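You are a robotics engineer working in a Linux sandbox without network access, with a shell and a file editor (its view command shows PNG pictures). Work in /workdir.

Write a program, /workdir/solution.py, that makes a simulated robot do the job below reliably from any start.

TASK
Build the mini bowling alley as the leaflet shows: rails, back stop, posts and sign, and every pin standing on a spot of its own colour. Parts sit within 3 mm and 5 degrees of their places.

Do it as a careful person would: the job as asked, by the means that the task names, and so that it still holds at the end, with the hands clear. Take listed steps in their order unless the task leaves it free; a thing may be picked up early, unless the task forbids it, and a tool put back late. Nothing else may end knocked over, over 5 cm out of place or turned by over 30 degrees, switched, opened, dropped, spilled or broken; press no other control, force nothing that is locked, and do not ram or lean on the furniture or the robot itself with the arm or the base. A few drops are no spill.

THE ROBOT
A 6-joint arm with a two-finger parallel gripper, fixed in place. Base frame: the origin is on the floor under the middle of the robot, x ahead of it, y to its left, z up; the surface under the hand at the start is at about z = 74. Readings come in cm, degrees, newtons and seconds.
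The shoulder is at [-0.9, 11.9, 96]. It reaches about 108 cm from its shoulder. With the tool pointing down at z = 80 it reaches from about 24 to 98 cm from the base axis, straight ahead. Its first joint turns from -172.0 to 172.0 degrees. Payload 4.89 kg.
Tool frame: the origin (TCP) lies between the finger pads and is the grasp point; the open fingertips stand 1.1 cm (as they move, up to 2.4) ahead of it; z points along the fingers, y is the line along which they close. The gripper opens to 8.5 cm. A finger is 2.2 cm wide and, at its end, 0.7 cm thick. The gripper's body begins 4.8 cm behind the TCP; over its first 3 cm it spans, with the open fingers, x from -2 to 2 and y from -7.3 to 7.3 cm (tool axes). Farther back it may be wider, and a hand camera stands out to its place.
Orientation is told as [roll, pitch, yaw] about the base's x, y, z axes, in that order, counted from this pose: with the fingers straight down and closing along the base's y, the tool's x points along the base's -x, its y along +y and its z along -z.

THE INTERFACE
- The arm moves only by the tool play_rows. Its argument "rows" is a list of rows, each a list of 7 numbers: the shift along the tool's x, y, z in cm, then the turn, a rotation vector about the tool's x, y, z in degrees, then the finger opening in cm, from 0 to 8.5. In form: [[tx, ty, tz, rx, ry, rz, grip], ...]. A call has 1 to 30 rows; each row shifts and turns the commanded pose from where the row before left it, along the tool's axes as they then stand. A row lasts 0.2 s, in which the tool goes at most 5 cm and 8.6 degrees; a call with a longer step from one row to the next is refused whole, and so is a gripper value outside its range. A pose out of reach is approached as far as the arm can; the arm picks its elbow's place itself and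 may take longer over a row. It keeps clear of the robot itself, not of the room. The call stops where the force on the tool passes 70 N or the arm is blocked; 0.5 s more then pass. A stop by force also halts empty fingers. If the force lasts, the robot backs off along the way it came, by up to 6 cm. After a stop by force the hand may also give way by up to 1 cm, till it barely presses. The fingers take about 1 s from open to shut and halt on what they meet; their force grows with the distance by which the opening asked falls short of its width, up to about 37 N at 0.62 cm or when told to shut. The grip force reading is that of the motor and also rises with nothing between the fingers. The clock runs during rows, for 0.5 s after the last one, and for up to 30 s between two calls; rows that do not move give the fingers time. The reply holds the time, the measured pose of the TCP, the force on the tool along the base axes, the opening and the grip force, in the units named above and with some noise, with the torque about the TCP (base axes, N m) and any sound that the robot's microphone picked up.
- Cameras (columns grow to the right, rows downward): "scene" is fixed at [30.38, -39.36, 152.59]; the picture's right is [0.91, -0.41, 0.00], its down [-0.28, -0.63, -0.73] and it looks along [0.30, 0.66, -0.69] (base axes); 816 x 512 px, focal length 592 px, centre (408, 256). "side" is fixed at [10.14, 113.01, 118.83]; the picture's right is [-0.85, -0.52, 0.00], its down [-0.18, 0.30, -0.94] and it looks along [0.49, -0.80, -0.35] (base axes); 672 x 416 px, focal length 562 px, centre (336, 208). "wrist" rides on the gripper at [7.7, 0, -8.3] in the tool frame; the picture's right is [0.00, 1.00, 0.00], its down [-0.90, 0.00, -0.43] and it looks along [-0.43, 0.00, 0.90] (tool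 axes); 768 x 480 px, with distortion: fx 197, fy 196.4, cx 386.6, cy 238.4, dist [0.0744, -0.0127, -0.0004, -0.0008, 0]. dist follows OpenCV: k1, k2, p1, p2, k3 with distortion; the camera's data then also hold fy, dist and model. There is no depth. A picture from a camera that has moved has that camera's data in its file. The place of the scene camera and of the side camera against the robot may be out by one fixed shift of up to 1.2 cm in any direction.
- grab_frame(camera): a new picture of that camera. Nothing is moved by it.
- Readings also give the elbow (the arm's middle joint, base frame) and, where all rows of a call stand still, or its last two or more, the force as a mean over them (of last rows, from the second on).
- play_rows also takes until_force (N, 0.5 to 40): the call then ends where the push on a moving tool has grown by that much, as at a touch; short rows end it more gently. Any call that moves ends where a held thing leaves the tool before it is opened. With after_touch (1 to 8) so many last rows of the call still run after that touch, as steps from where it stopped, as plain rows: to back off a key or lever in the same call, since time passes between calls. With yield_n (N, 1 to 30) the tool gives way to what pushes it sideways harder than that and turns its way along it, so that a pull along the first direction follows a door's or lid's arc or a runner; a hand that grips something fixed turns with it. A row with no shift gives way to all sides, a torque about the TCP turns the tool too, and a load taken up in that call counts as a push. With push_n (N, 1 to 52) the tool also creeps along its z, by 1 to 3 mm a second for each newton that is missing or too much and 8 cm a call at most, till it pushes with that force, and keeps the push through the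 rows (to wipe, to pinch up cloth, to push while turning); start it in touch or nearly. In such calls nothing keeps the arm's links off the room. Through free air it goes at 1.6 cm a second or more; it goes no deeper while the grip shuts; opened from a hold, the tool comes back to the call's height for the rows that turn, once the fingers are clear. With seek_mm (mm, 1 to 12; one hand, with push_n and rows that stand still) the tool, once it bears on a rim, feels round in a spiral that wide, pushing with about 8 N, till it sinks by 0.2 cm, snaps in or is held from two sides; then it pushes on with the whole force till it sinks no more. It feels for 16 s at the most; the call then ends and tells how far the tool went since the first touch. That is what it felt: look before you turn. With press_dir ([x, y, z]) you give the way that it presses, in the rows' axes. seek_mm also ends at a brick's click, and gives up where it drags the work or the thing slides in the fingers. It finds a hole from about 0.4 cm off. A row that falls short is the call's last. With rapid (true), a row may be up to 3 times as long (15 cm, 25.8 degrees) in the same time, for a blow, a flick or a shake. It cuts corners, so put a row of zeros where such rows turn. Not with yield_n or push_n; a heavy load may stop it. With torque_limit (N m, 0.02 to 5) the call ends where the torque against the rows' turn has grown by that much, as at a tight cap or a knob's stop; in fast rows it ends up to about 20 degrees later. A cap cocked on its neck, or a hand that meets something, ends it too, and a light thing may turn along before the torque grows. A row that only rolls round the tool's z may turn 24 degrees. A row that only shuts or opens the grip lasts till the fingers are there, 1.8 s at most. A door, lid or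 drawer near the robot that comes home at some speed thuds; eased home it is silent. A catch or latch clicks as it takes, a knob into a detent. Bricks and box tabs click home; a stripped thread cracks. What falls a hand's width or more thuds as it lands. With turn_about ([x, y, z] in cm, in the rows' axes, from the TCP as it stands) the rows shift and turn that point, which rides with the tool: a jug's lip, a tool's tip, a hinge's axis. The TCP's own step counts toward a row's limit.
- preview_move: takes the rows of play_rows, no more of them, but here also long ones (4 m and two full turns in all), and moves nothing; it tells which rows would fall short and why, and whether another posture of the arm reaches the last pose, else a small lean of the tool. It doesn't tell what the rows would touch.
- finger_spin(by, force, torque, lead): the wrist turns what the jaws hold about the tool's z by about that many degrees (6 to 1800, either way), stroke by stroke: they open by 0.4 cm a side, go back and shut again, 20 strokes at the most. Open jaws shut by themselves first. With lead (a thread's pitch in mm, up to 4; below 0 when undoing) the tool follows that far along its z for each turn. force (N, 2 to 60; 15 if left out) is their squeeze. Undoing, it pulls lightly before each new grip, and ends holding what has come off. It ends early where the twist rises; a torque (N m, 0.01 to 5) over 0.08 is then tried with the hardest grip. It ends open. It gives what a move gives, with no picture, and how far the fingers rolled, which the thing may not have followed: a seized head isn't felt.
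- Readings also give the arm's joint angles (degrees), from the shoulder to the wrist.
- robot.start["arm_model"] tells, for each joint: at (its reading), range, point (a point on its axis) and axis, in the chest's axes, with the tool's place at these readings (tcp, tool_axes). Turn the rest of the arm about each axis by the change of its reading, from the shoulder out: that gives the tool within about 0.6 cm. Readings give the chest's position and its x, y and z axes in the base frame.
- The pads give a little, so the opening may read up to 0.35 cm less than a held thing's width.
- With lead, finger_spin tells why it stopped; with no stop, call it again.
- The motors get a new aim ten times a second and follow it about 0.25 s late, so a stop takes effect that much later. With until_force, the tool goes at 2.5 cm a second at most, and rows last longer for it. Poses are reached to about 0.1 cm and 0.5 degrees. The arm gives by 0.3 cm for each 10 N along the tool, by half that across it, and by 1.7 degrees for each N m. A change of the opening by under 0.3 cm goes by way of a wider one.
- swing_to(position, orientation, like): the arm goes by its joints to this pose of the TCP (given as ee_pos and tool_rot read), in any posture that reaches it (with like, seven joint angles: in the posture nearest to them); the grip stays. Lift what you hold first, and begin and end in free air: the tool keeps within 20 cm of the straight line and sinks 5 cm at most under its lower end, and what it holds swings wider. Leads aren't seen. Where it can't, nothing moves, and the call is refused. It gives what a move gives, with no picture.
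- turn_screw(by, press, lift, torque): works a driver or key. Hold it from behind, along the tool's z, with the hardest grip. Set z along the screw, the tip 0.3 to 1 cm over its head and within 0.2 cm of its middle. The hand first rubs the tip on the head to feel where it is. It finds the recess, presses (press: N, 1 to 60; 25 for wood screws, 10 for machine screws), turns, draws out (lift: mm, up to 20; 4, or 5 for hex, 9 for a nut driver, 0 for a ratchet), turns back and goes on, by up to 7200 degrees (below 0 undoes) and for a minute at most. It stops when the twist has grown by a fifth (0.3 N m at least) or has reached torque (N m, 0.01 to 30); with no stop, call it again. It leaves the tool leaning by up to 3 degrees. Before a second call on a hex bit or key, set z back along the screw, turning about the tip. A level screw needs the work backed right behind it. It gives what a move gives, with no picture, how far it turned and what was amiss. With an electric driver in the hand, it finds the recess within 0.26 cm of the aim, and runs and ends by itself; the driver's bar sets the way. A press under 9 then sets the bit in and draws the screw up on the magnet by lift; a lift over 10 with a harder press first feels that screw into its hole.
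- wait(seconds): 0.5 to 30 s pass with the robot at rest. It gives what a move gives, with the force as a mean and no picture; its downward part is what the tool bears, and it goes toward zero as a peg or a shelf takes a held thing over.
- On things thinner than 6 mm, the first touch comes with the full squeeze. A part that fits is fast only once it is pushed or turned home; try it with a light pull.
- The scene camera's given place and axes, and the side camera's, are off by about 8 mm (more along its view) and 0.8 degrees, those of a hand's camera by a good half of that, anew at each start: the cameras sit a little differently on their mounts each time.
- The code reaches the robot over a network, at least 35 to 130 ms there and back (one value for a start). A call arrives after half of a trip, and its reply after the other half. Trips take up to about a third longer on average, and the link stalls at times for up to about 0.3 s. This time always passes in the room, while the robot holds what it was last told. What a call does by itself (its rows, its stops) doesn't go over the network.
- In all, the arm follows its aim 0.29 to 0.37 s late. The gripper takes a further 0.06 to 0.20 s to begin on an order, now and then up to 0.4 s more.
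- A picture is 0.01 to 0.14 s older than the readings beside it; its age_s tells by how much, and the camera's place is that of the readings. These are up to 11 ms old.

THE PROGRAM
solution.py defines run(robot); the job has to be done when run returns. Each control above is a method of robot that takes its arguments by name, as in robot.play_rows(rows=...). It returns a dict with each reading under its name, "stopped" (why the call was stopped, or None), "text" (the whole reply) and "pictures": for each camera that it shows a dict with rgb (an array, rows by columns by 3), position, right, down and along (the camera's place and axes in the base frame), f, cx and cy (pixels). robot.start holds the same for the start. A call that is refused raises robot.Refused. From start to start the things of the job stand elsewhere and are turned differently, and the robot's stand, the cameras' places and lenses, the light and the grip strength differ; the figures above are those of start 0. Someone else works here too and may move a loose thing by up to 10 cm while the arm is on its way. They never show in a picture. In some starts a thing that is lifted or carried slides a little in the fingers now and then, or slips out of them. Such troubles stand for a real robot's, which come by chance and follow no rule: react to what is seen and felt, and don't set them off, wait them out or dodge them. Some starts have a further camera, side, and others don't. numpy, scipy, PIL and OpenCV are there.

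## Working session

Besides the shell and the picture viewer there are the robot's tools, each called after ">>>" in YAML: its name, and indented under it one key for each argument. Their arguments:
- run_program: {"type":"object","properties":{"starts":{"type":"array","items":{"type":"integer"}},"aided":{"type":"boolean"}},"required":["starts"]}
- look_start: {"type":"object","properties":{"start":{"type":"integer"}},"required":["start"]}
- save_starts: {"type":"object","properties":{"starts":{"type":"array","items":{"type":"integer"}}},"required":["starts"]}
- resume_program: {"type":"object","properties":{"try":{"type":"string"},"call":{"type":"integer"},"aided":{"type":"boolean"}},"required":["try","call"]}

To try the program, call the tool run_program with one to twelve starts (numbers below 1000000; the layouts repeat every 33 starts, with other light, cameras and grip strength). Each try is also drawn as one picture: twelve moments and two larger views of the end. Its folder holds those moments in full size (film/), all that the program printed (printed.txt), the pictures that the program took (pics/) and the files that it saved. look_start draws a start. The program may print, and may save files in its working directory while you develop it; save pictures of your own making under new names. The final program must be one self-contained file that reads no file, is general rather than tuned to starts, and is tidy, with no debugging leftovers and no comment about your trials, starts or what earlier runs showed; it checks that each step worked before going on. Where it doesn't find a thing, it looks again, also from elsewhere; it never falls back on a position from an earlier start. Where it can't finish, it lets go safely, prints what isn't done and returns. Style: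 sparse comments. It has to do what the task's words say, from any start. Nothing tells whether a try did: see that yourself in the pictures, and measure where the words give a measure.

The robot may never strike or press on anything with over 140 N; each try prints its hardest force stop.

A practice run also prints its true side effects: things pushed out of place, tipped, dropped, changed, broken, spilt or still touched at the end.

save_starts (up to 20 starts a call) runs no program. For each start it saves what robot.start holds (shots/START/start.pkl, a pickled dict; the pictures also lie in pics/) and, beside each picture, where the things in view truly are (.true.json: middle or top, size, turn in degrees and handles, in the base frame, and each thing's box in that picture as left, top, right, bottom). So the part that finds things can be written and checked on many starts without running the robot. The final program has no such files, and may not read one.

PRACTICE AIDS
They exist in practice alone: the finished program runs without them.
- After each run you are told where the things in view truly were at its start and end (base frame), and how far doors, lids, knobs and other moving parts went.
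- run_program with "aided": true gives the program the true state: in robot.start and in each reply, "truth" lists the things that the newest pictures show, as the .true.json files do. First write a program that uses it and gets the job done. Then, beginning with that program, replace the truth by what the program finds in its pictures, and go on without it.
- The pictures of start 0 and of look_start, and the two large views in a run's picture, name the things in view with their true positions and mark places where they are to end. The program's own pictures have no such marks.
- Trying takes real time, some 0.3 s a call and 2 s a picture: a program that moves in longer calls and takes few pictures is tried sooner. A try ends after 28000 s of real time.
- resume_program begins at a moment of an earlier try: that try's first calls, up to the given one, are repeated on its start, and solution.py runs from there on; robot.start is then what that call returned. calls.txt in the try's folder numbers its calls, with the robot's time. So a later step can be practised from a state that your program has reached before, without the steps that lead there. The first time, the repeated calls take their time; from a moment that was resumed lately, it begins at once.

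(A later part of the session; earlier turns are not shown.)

```bash
cd /workdir && ls -la . p dev runs
```

```text
.:
total 244
drwxr-xr-x 10 agent agent  4096 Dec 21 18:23 .
drwxr-xr-x 22 root  root   4096 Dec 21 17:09 ..
-rw-r--r--  1 agent agent  1979 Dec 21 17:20 ba1.py
-rw-r--r--  1 agent agent  2684 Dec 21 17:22 ba2.py
-rw-r--r--  1 agent agent   362 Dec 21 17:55 build.py
-rw-r--r--  1 agent agent   208 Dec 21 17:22 cal5.npy
-rw-r--r--  1 agent agent   554 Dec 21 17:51 col.py
-rw-r--r--  1 agent agent  1662 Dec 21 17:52 col2.py
-rw-r--r--  1 agent agent   689 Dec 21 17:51 common.py
-rw-r--r--  1 agent agent 42478 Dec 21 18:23 core.py
drwxr-xr-x  2 agent agent  4096 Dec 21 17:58 dev
-rw-r--r--  1 agent agent  1338 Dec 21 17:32 g1.py
-rw-r--r--  1 agent agent   643 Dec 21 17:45 g2.py
-rw-r--r--  1 agent agent  1081 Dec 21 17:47 g3.py
-rw-r--r--  1 agent agent   725 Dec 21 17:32 geo.py
-rw-r--r--  1 agent agent   176 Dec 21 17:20 mount4.npy
-rw-r--r--  1 agent agent   904 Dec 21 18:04 off.py
-rw-r--r--  1 agent agent  1493 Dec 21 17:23 or1.py
drwxr-xr-x  2 agent agent  4096 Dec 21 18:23 p
drwxr-xr-x  2 agent agent  4096 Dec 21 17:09 pics
drwxr-xr-x 20 agent agent  4096 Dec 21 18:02 runs
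drwxr-xr-x 35 agent agent  4096 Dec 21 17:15 shots
-rw-r--r--  1 agent agent 42478 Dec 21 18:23 solution.py
drwxr-xr-x  2 agent agent  4096 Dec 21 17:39 src
drwxr-xr-x  3 agent agent  4096 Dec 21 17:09 start0
-rw-r--r--  1 agent agent   788 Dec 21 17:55 t1.py
-rw-r--r--  1 agent agent   771 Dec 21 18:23 t10.py
-rw-r--r--  1 agent agent   554 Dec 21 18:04 t2.py
-rw-r--r--  1 agent agent   505 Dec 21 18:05 t3.py
-rw-r--r--  1 agent agent  1129 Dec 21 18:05 t4.py
-rw-r--r--  1 agent agent   793 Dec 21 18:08 t5.py
-rw-r--r--  1 agent agent  3304 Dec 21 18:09 t6.py
-rw-r--r--  1 agent agent  1185 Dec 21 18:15 t7.py
-rw-r--r--  1 agent agent  1739 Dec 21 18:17 t8.py
-rw-r--r--  1 agent agent   625 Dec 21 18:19 t9.py
-rw-r--r--  1 agent agent   738 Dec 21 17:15 tab.py
-rw-r--r--  1 agent agent   391 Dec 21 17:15 tab2.py
-rw-r--r--  1 agent agent   942 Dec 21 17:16 tri.py
drwxr-xr-x  2 agent agent  4096 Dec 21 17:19 v

dev:
total 16
drwxr-xr-x  2 agent agent 4096 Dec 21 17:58 .
drwxr-xr-x 10 agent agent 4096 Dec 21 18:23 ..
-rw-r--r--  1 agent agent  861 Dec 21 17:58 log.py
-rw-r--r--  1 agent agent 1981 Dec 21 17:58 survey.py

p:
total 56
drwxr-xr-x  2 agent agent  4096 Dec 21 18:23 .
drwxr-xr-x 10 agent agent  4096 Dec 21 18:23 ..
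-rw-r--r--  1 agent agent 12008 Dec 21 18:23 10_base.py
-rw-r--r--  1 agent agent  7432 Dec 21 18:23 20_arm.py
-rw-r--r--  1 agent agent  3640 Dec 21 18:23 30_lane.py
-rw-r--r--  1 agent agent 12509 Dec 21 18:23 40_parts.py
-rw-r--r--  1 agent agent  6889 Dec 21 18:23 50_find.py

runs:
total 80
drwxr-xr-x 20 agent agent 4096 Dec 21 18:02 .
drwxr-xr-x 10 agent agent 4096 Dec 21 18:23 ..
drwxr-xr-x  3 agent agent 4096 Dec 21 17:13 002_start1
drwxr-xr-x  4 agent agent 4096 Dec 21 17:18 004_start0
drwxr-xr-x  4 agent agent 4096 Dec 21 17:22 005_start0
drwxr-xr-x  4 agent agent 4096 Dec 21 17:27 006_start0
drwxr-xr-x  4 agent agent 4096 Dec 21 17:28 007_start0
drwxr-xr-x  3 agent agent 4096 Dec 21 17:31 008_start0
drwxr-xr-x  4 agent agent 4096 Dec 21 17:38 009_start0
drwxr-xr-x  3 agent agent 4096 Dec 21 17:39 010_start0
drwxr-xr-x  3 agent agent 4096 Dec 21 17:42 011_start0
drwxr-xr-x  3 agent agent 4096 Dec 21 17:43 012_start0
drwxr-xr-x  4 agent agent 4096 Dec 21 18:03 013_start13
drwxr-xr-x  4 agent agent 4096 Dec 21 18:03 013_start2
drwxr-xr-x  4 agent agent 4096 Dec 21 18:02 013_start20
drwxr-xr-x  4 agent agent 4096 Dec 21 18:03 013_start25
drwxr-xr-x  4 agent agent 4096 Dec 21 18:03 013_start28
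drwxr-xr-x  4 agent agent 4096 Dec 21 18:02 013_start4
drwxr-xr-x  4 agent agent 4096 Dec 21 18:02 013_start8
drwxr-xr-x  4 agent agent 4096 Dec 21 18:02 013_start9
```

```bash
cd /workdir && cat p/10_base.py p/20_arm.py
```

```text
"""Builds the mini bowling alley: rails, back stop, posts, sign, then the pins from the rear row to the front.

Lengths are in cm and angles in degrees. The lane's frame lies in the middle of the board's face, with y toward the
foul line and z up.
"""
import itertools

import cv2
import numpy as np
from scipy.optimize import least_squares
from scipy.spatial.transform import Rotation

X, Y, Z = np.eye(3)
TABLE = 74.0


class Trouble(Exception):
    """A step that could not be done."""


# ---------------------------------------------------------------- geometry

def unit(v):
    v = np.asarray(v, float)
    return v / np.maximum(np.linalg.norm(v, axis=-1, keepdims=True), 1e-9)


def norm(v):
    return np.linalg.norm(v, axis=-1)


def turn(rotvec):
    return Rotation.from_rotvec(np.array(rotvec, float), degrees=True).as_matrix()


def rotvec_of(R):
    return Rotation.from_matrix(R).as_rotvec(degrees=True)


def heading(angle):
    a = np.radians(angle)
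    return np.stack([np.cos(a), np.sin(a), np.zeros_like(a)], -1)


def bearing(v):
    return np.degrees(np.arctan2(v[..., 1], v[..., 0]))


def angle_between(a, b):
    return np.degrees(np.arccos(np.clip(unit(a) @ unit(b), -1, 1)))


def wrapped(angle):
    return (angle + 180) % 360 - 180


def axes(z, x):
    """The rotation with this z axis whose x axis is nearest to x."""
    z = unit(z)
    y = unit(np.cross(z, x))
    return np.stack([np.cross(y, z), y, z], -1)


def swing(a, b):
    """The shortest rotation vector that takes direction a to b."""
    return unit(np.cross(a, b)) * angle_between(a, b)


def grid(*ranges):
    return np.stack(np.meshgrid(*ranges, indexing='ij'), -1)


class Pose:
    def __init__(self, p=(0, 0, 0), R=np.eye(3)):
        self.p, self.R = np.array(p, float), np.array(R, float)
        self.x, self.y, self.z = self.R.T

    def __matmul__(self, other):
        return Pose(self.at(other.p), self.R @ other.R)

    def at(self, local):
        return self.p + np.asarray(local, float) @ self.R.T

    def local(self, world):
        return (np.asarray(world, float) - self.p) @ self.R

    def inverse(self):
        return Pose(-self.p @ self.R, self.R.T)

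    def moved(self, shift):
        return Pose(self.p + shift, self.R)

    def varied(self, v):
        return self @ Pose(v[:3], turn(v[3:6]))


# ---------------------------------------------------------------- pictures

class View:
    """A picture with its lens and its place."""

    def __init__(self, picture):
        self.rgb = picture['rgb'].astype(np.float32)
        R = np.array([picture['right'], picture['down'], picture['along']], float).T
        self.pose = Pose(picture['position'], Rotation.from_matrix(R).as_matrix())
        self.focal = np.array([picture['f'], picture.get('fy', picture['f'])], float)
        self.centre = np.array([picture['cx'], picture['cy']], float)
        self.dist = np.array(picture.get('dist', np.zeros(5)), float)
        self.clear = np.zeros(self.rgb.shape[:2], np.float32)
        self.clear[3:-3, 3:-3] = 1
        self.tool = None
        self._chroma, self._paints = None, {}

    def pixel(self, points):
        q = self.pose.local(points)
        depth = np.maximum(q[..., 2], 1e-2)
        x, y = q[..., 0] / depth, q[..., 1] / depth
        k1, k2, p1, p2, k3 = self.dist
        r2 = np.minimum(x * x + y * y, 5.0)
        gain = 1 + r2 * (k1 + r2 * (k2 + r2 * k3))
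        xy = np.clip(x * y, -5, 5)
        return np.stack([x * gain + 2 * p1 * xy + p2 * (r2 + 2 * np.minimum(x * x, 5)),
                         y * gain + 2 * p2 * xy + p1 * (r2 + 2 * np.minimum(y * y, 5))], -1) * self.focal + self.centre

    def ray(self, pixels):
        pixels = np.asarray(pixels, float)
        K = np.array([[self.focal[0], 0, self.centre[0]], [0, self.focal[1], self.centre[1]], [0, 0, 1]])
        flat = cv2.undistortPointsIter(pixels.reshape(-1, 1, 2), K, self.dist, None, None, (3, 30, 1e-7))
        flat = flat.reshape(pixels.shape)
        return unit(np.concatenate([flat, np.ones_like(flat[..., :1])], -1)) @ self.pose.R.T

    def sample(self, image, points):
        return sample(image, self.pixel(points))

    def sees(self, points):
        return self.sample(self.clear, points) > 0.99

    @property
    def chroma(self):
        """Log ratios of red and of blue to green, with the colour cast taken out."""
        if self._chroma is None:
            f = np.log(cv2.GaussianBlur(self.rgb, (0, 0), 0.7) + 4)
            c = f[..., [0, 2]] - f[..., [1]]
            pale = (self.clear > 0) & (f[..., 1] > 4.2) & (np.abs(c[..., 0] - c[..., 1] + 0.03) < 0.22) \
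                & (np.abs(c).max(-1) < 0.3)
            self._chroma = c - (np.median(c[pale], 0) if pale.sum() > 500 else np.float32(0.07))
        return self._chroma

    def strength(self, colour):
        """How strongly each pixel has this colour: about 1 on the paint itself, about 0 or less elsewhere."""
        u, v = self.chroma[..., 0], self.chroma[..., 1]
        if colour == 'red':
            return u - np.abs(v)
        if colour == 'yellow':
            return -v - 1.6 * np.abs(u - 0.1)
        if colour == 'green':
            return 1.5 * np.minimum(-u, -v)
        if colour == 'blue':
            return 1.5 * np.minimum(-u, v)
        if colour == 'teal':
            return -u - 2 * np.abs(v)
        return 2.5 * np.minimum(u, -v) - 2.5 * np.maximum(np.abs(u + v) - 0.3, 0)

    def paint(self, colour):
        if colour not in self._paints:
            self._paints[colour] = np.clip((self.strength(colour) - 0.25) / 0.3, 0, 1)
        return self._paints[colour]

    def speckle(self):
        """Marks fine two-way texture, such as the flutes in a cardboard edge."""
        corners = np.sqrt(np.abs(cv2.cornerMinEigenVal(cv2.GaussianBlur(np.log(self.rgb[..., 0] + 12), (0, 0), 0.5), 5)))
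        floor = 2 * np.median(corners)
        return np.clip((corners - floor) / (floor + 0.03), 0, 1)

    def straight_map(self):
        """For each pixel of a picture without distortion, its place in this one."""
        rows, columns = self.clear.shape
        flat = (grid(np.arange(rows), np.arange(columns))[..., ::-1] - self.centre) / self.focal
        return self.pixel(self.pose.at(np.dstack([flat, np.ones((rows, columns))]))).astype(np.float32)


class Volume:
    """The mean, over the views that see it, of some picture's value at each cell over a patch of the table."""
    CELL = 0.4

    def __init__(self, views, value, frame, size, weight=lambda view: view.clear):
        self.frame = frame.moved(-frame.R @ [size[0] / 2, size[1] / 2, 0] - frame.p[2] * Z)
        self.shape = tuple(int(side / self.CELL) for side in size)
        straight = views[0].straight_map()
        self.images = [(view, cv2.remap(np.dstack([value(view) * weight(view), weight(view)]), straight, None,
                                        cv2.INTER_LINEAR)) for view in views]
        self.levels, self.quorum = {}, min(2.5, 0.7 * len(views))

    def level(self, z):
        key = int(round(z / self.CELL))
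        if key not in self.levels:
            total = np.zeros(self.shape + (2,), np.float32)
            for view, image in self.images:
                H = view.pose.R.T @ np.c_[self.frame.y * self.CELL, self.frame.x * self.CELL,
                                          self.frame.at(key * self.CELL * Z) - view.pose.p]
                if view.pose.p[2] > z + 3:
                    H[:2] = H[:2] * view.focal[:, None] + view.centre[:, None] * H[2]
                    total += cv2.warpPerspective(image, H, self.shape[::-1], flags=cv2.INTER_LINEAR | cv2.WARP_INVERSE_MAP)
            self.levels[key] = total[..., 0] / np.maximum(total[..., 1], self.quorum)
        return self.levels[key]

    def search(self, points, weights, angles, heights, least, apart=2.0):
        """Yields (score, pose) where the weighted points of a model score at least `least`, the best first."""
        pad = int(norm(points[:, :2]).max() / self.CELL) + 2
        poses = [Pose(height * Z, turn(angle * Z)) for height in heights for angle in angles]
        padded, best, which = {}, np.full(self.shape, -1, np.float32), np.zeros(self.shape, int)
        for index, pose in enumerate(poses):
            score = np.zeros(self.shape, np.float32)
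            for (i, j, k), weight in zip(np.round(pose.at(points) / self.CELL).astype(int) + [pad, pad, 0], weights):
                if k not in padded:
                    padded[k] = np.pad(self.level(k * self.CELL), pad)
                score = cv2.scaleAdd(padded[k][i:i + self.shape[0], j:j + self.shape[1]], float(weight), score)
            which[score > best] = index
            best = np.maximum(best, score)
        while best.max() >= least:
            cell = peak(best)
            pose = poses[which[cell]].moved(np.r_[cell, 0] * self.CELL)
            yield float(best[cell]), self.frame @ pose
            for x, y, _ in np.round(pose.at(np.r_[points[weights > 0], [[0, 0, 0]]]) / self.CELL).astype(int):
                cv2.circle(best, (int(y), int(x)), int(apart / self.CELL), -1, -1)


def sample(image, pixels):
    flat = np.clip(pixels, -1e4, 1e4).reshape(-1, 2).astype(np.float32)
    padded = np.zeros((-(-len(flat) // 1024) * 1024, 2), np.float32)
    padded[:len(flat)] = flat
    values = cv2.remap(image, padded.reshape(-1, 1024, 2), None, cv2.INTER_LINEAR)
    return values.reshape(-1, *image.shape[2:])[:len(flat)].reshape(pixels.shape[:-1] + image.shape[2:])


def disc(radius):
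    r = int(np.ceil(radius))
    return (norm(grid(np.arange(-r, r + 1), np.arange(-r, r + 1))) <= radius).astype(np.float32)


def shifted(image, by):
    """The image as seen from cells that lie `by` farther on."""
    return cv2.warpAffine(image, np.float32([[1, 0, -by[1]], [0, 1, -by[0]]]), image.shape[1::-1])


def peak(scores):
    return np.unravel_index(np.argmax(scores), scores.shape)


def robust_solve(design, target, scale, prior, start):
    """Least squares that shrugs off outliers; `prior` is how far each unknown, begun at `start`, may stray."""
    weight = np.ones(len(target))
    for spread in scale * np.array([4, 2, 1, 1]):
        A = np.r_[design * weight[:, None] / scale, np.diag(1 / np.asarray(prior, float))]
        v = np.linalg.lstsq(A, np.r_[target * weight / scale, -np.asarray(start) / prior], rcond=None)[0]
        weight = 1 / np.sqrt(1 + ((design @ v - target) / spread) ** 2)
    return v, np.abs(design @ v - target)


def meet(origins, rays):
    """The point nearest to these rays, and its distance from each."""
    across = np.eye(3) - rays[:, :, None] * rays[:, None, :]
    point = np.linalg.lstsq(across.sum(0), np.einsum('nij,nj->i', across, origins), rcond=None)[0]
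    return point, norm(np.cross(point - origins, rays))


def find_circle(view, centre, radius, span):
    """The middle of a level disc near `centre`, at the same height, or None."""
    ring = heading(np.arange(0, 360, 7.5))
    radii = np.linspace(radius - span, radius + span, 31)
    design = np.c_[ring[:, :2], np.ones(len(ring))]
    centre = np.array(centre, float)
    for _ in range(3):
        points = centre + ring[:, None] * radii[:, None]
        if not view.sees(points).all():
            return None
        colours = view.sample(view.rgb, points)
        inner, outer = np.median(colours[:, :4].mean(1), 0), colours[:, -4:].mean(1, keepdims=True)
        contrast = norm(inner - outer)
        inside = np.clip(((colours - outer) * (inner - outer)).sum(-1) / (contrast ** 2 + 1), -0.1, 1.1)
        edge = radii[0] + (inside.sum(1) - 0.5) * (radii[1] - radii[0])
        weight = usable = (contrast[:, 0] > 18).astype(float)
        for _ in range(5):
            fit = np.linalg.lstsq(design * weight[:, None], edge * weight, rcond=None)[0]
            miss = np.abs(design @ fit - edge)
            weight = usable / np.sqrt(1 + (miss / 0.03) ** 2)
        centre[:2] += fit[:2]
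    return centre if np.mean(usable * (miss < 0.07)) > 0.7 and abs(fit[2] - radius) < 0.1 else None


# ---------------------------------------------------------------- the arm

def fingertip(opening):
    """How far the fingertips stand ahead of the TCP."""
    return np.interp(opening, [0, 2, 4, 6, 7.5, 8.5], [2.4, 2.4, 2.25, 1.9, 1.5, 1.1])


def hand_balls(opening):
    """The hand as balls (x, y, z, radius) in the tool's frame; the fingers come first."""
    half, tip = opening / 2, fingertip(opening)
    balls = []
    for side in (-1, 1):
        balls += [(x, side * (half + 0.35), tip - 0.35, 0.35) for x in (-0.75, 0, 0.75)]
        balls += [(x, side * (half + 0.55), tip - z, 0.55) for x in (-0.6, 0.6) for z in (1.1, 1.9, 2.7, 3.5)]
    for side in (-1, 1):
        balls += [(x, side * (half + 1.9), tip - z, 1.15) for x in (-0.6, 0.6) for z in (4.6, 5.9)]
        balls += [(x, side * y, z, 1.5) for x in (-0.5, 0.5) for y in (2.6, 4.8 + half / 4) for z in (-6.0, -7.8)]
    balls += [(0, y, -6.8, 2.0) for y in (-1.5, 1.5)]
    balls += [(0, 0, z, 4.2) for z in (-11, -14, -17, -20)]
    balls += [(x, y, -8.6, 1.9) for x in (5.2, 7.8) for y in (-1.2, 1.2)]
    balls += [(-4.3, y, -8.4, 1.8) for y in (-1, 1)]
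    return np.array(balls, float)


class Kinematics:
    """Closed-form reach of the six-joint arm, with its sizes taken from the arm's model."""

    def __init__(self, start):
        model = start['arm_model']
        chest = Pose(start['chest position'], np.array(start['chest axes']).T)
        base, shoulder, _, elbow, wrist, _, flange = chest.at(model['point'])
        side, down = np.array(model['axis'])[[1, 6]] @ chest.R.T
        tcp = chest.at(model['tcp'])
        self.base = np.r_[base[:2], shoulder[2]]
        self.length = (tcp - wrist) @ down
        centre = tcp - self.length * down
        self.lateral = (centre - base) @ side
        self.link = norm(np.cross(centre - wrist, side))
        upper, lower = norm(np.cross(elbow - shoulder, side)), norm(np.cross(wrist - elbow, side))
        self.span = 25.0, upper + lower - 1.0
        self.roll_zero = 0.0
        self.roll_zero = model['at'][6] - self.solve(tcp, chest.R @ np.array(model['tool_axes']).T)[2]
        self.roll_limit = model['range'][6][1] - 4

    def solve(self, p, R):
        """Reach to spare, the first and the last joint's angles, and the two wrist housings' places."""
        z, y = R[..., 2], R[..., 1]
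        centre = p - self.length * z
        out = centre - self.base
        first = bearing(out) - np.degrees(np.arcsin(np.minimum(self.lateral / norm(out[..., :2]), 1)))
        side = heading(first + 90)
        link = unit(np.cross(z, side))
        housing = centre - self.link * link
        stretch = norm(np.cross(housing - self.base, side))
        spare = np.minimum(self.span[1] - stretch, stretch - self.span[0])
        spare = np.minimum(spare, 40 * (0.88 - np.abs((z * side).sum(-1))))
        roll = np.degrees(np.arctan2((y * link).sum(-1), (y * np.cross(link, z)).sum(-1)))
        return spare, first, wrapped(roll + self.roll_zero), np.stack([centre, housing, housing - 9 * side], -2)

    def spare(self, p, R):
        spare, _, roll, _ = self.solve(p, R)
        return np.minimum(spare, (self.roll_limit - np.abs(roll)) / 2)

    def between(self, a, b, count):
        """Poses from a to b, turning the way that keeps the last joint within its range."""
        lean = swing(a.z, b.z)
        twist = rotvec_of((turn(lean) @ a.R).T @ b.R)[2]
        (_, first_a, roll_a, _), (_, first_b, roll_b, _) = self.solve(a.p, a.R), self.solve(b.p, b.R)
        twist += 360 * np.round((roll_b - roll_a - wrapped(first_b - first_a) - twist) / 360)
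        t = np.linspace(0, 1, count + 1)[1:, None]
        return a.p + t * (b.p - a.p), turn(t * lean) @ a.R @ turn(t * twist * Z), norm(lean) + abs(twist)


class Arm:
    def __init__(self, robot):
        self.robot = robot
        self.kin = Kinematics(robot.start)
        self.read(robot.start)
        self.aim, self.checks, self.grip = self.pose, 1, min(self.opening, 8.5)
        self.mount = self.pose.inverse() @ View(robot.start['pictures']['wrist']).pose

    def read(self, reply):
        R = Rotation.from_euler('xyz', reply['tool_rot'], degrees=True).as_matrix() @ np.diag([-1.0, 1.0, -1.0])
        self.pose = Pose(reply['ee_pos'], R)
        self.opening, self.force = reply['opening'], np.array(reply['ft_force'])
        self.stopped = reply.get('stopped')

    def play(self, rows, **options):
        rows = [[*map(float, row), float(self.grip)] for row in rows]
        self.read(self.robot.play_rows(rows=rows, **options))

    def move(self, *goals, step=3.0, force=None):
        """Goes straight through these poses. Returns False where a touch or a stop ended the move."""
        rows, at = [], self.aim
        for goal in goals:
            sweep = self.kin.between(at, goal, 1)[2]
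            count = int(max(norm(goal.p - at.p) / step, sweep / min(7.0, 4 * step))) + 1
            for p, R in zip(*self.kin.between(at, goal, count)[:2]):
                rows.append((np.r_[at.local(p), rotvec_of(at.R.T @ R)], Pose(p, R)))
                at = rows[-1][1]
            rows += [] if force else [(np.zeros(6), at)]
        for i in range(0, len(rows), 30):
            part = rows[i:i + 30]
            self.play([row for row, _ in part], **({'until_force': force} if force else {}))
            if self.stopped:
                self.aim = self.stop_place([self.aim] + [pose for _, pose in part]) if force else self.pose
                self.checks = min(self.checks, 3 if force else 0)
                return False
            self.aim = part[-1][1]
        if not force:
            self.settle_aim()
        return True

    def stop_place(self, way):
        places = []
        for a, b in zip(way, way[1:]):
            along = unit(b.p - a.p)
            places.append(a.moved(along * np.clip((self.pose.p - a.p) @ along, -0.5, norm(b.p - a.p))))
        return min(places, key=lambda place: norm(place.p - self.pose.p))

    def settle_aim(self):
        """Draws the pose taken for commanded toward the measured one, which scatters about it."""
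        off = np.r_[self.aim.local(self.pose.p), rotvec_of(self.aim.R.T @ self.pose.R)]
        self.checks = 1 if norm(off[:3]) > 0.45 or norm(off[3:]) > 1.0 else min(self.checks + 1, 6)
        self.aim = self.aim.varied(off / self.checks)

    def feel_for_gap(self, push, width):
        self.play(np.zeros((5, 6)), push_n=push, seek_mm=width)
        self.aim, self.checks = self.pose, 0

    def hand(self, opening):
        self.grip = opening
        self.play(np.zeros((1, 6)))

    def picture(self):
        view = View(self.robot.grab_frame(camera='wrist')['pictures']['wrist'])
        view.tool, view.pose = self.pose, self.pose @ self.mount
        half, tip = self.opening / 2, fingertip(self.opening)
        for side in (-1, 1):
            finger = [(x, side * (half + y), z) for x in (-1.4, 1.4) for y in (-0.3, 1.4) for z in (tip + 0.3, -2)]
            links = [(1.6, side * (half + y), z) for y in (-0.5, 3.6) for z in (tip - 3.6, tip - 5)]
            links += [(x, side * y, -6) for x in (-1, 2.4) for y in (0.5, 8)]
            palm = [(x, side * y, -4.6) for x in (-1, 2.2) for y in (0, 4)]
            for corners in (finger, links, palm):
                outline = cv2.convexHull(view.pixel(self.pose.at(corners)).astype(np.int32))
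                cv2.fillConvexPoly(view.clear, outline, 0)
        return view
```

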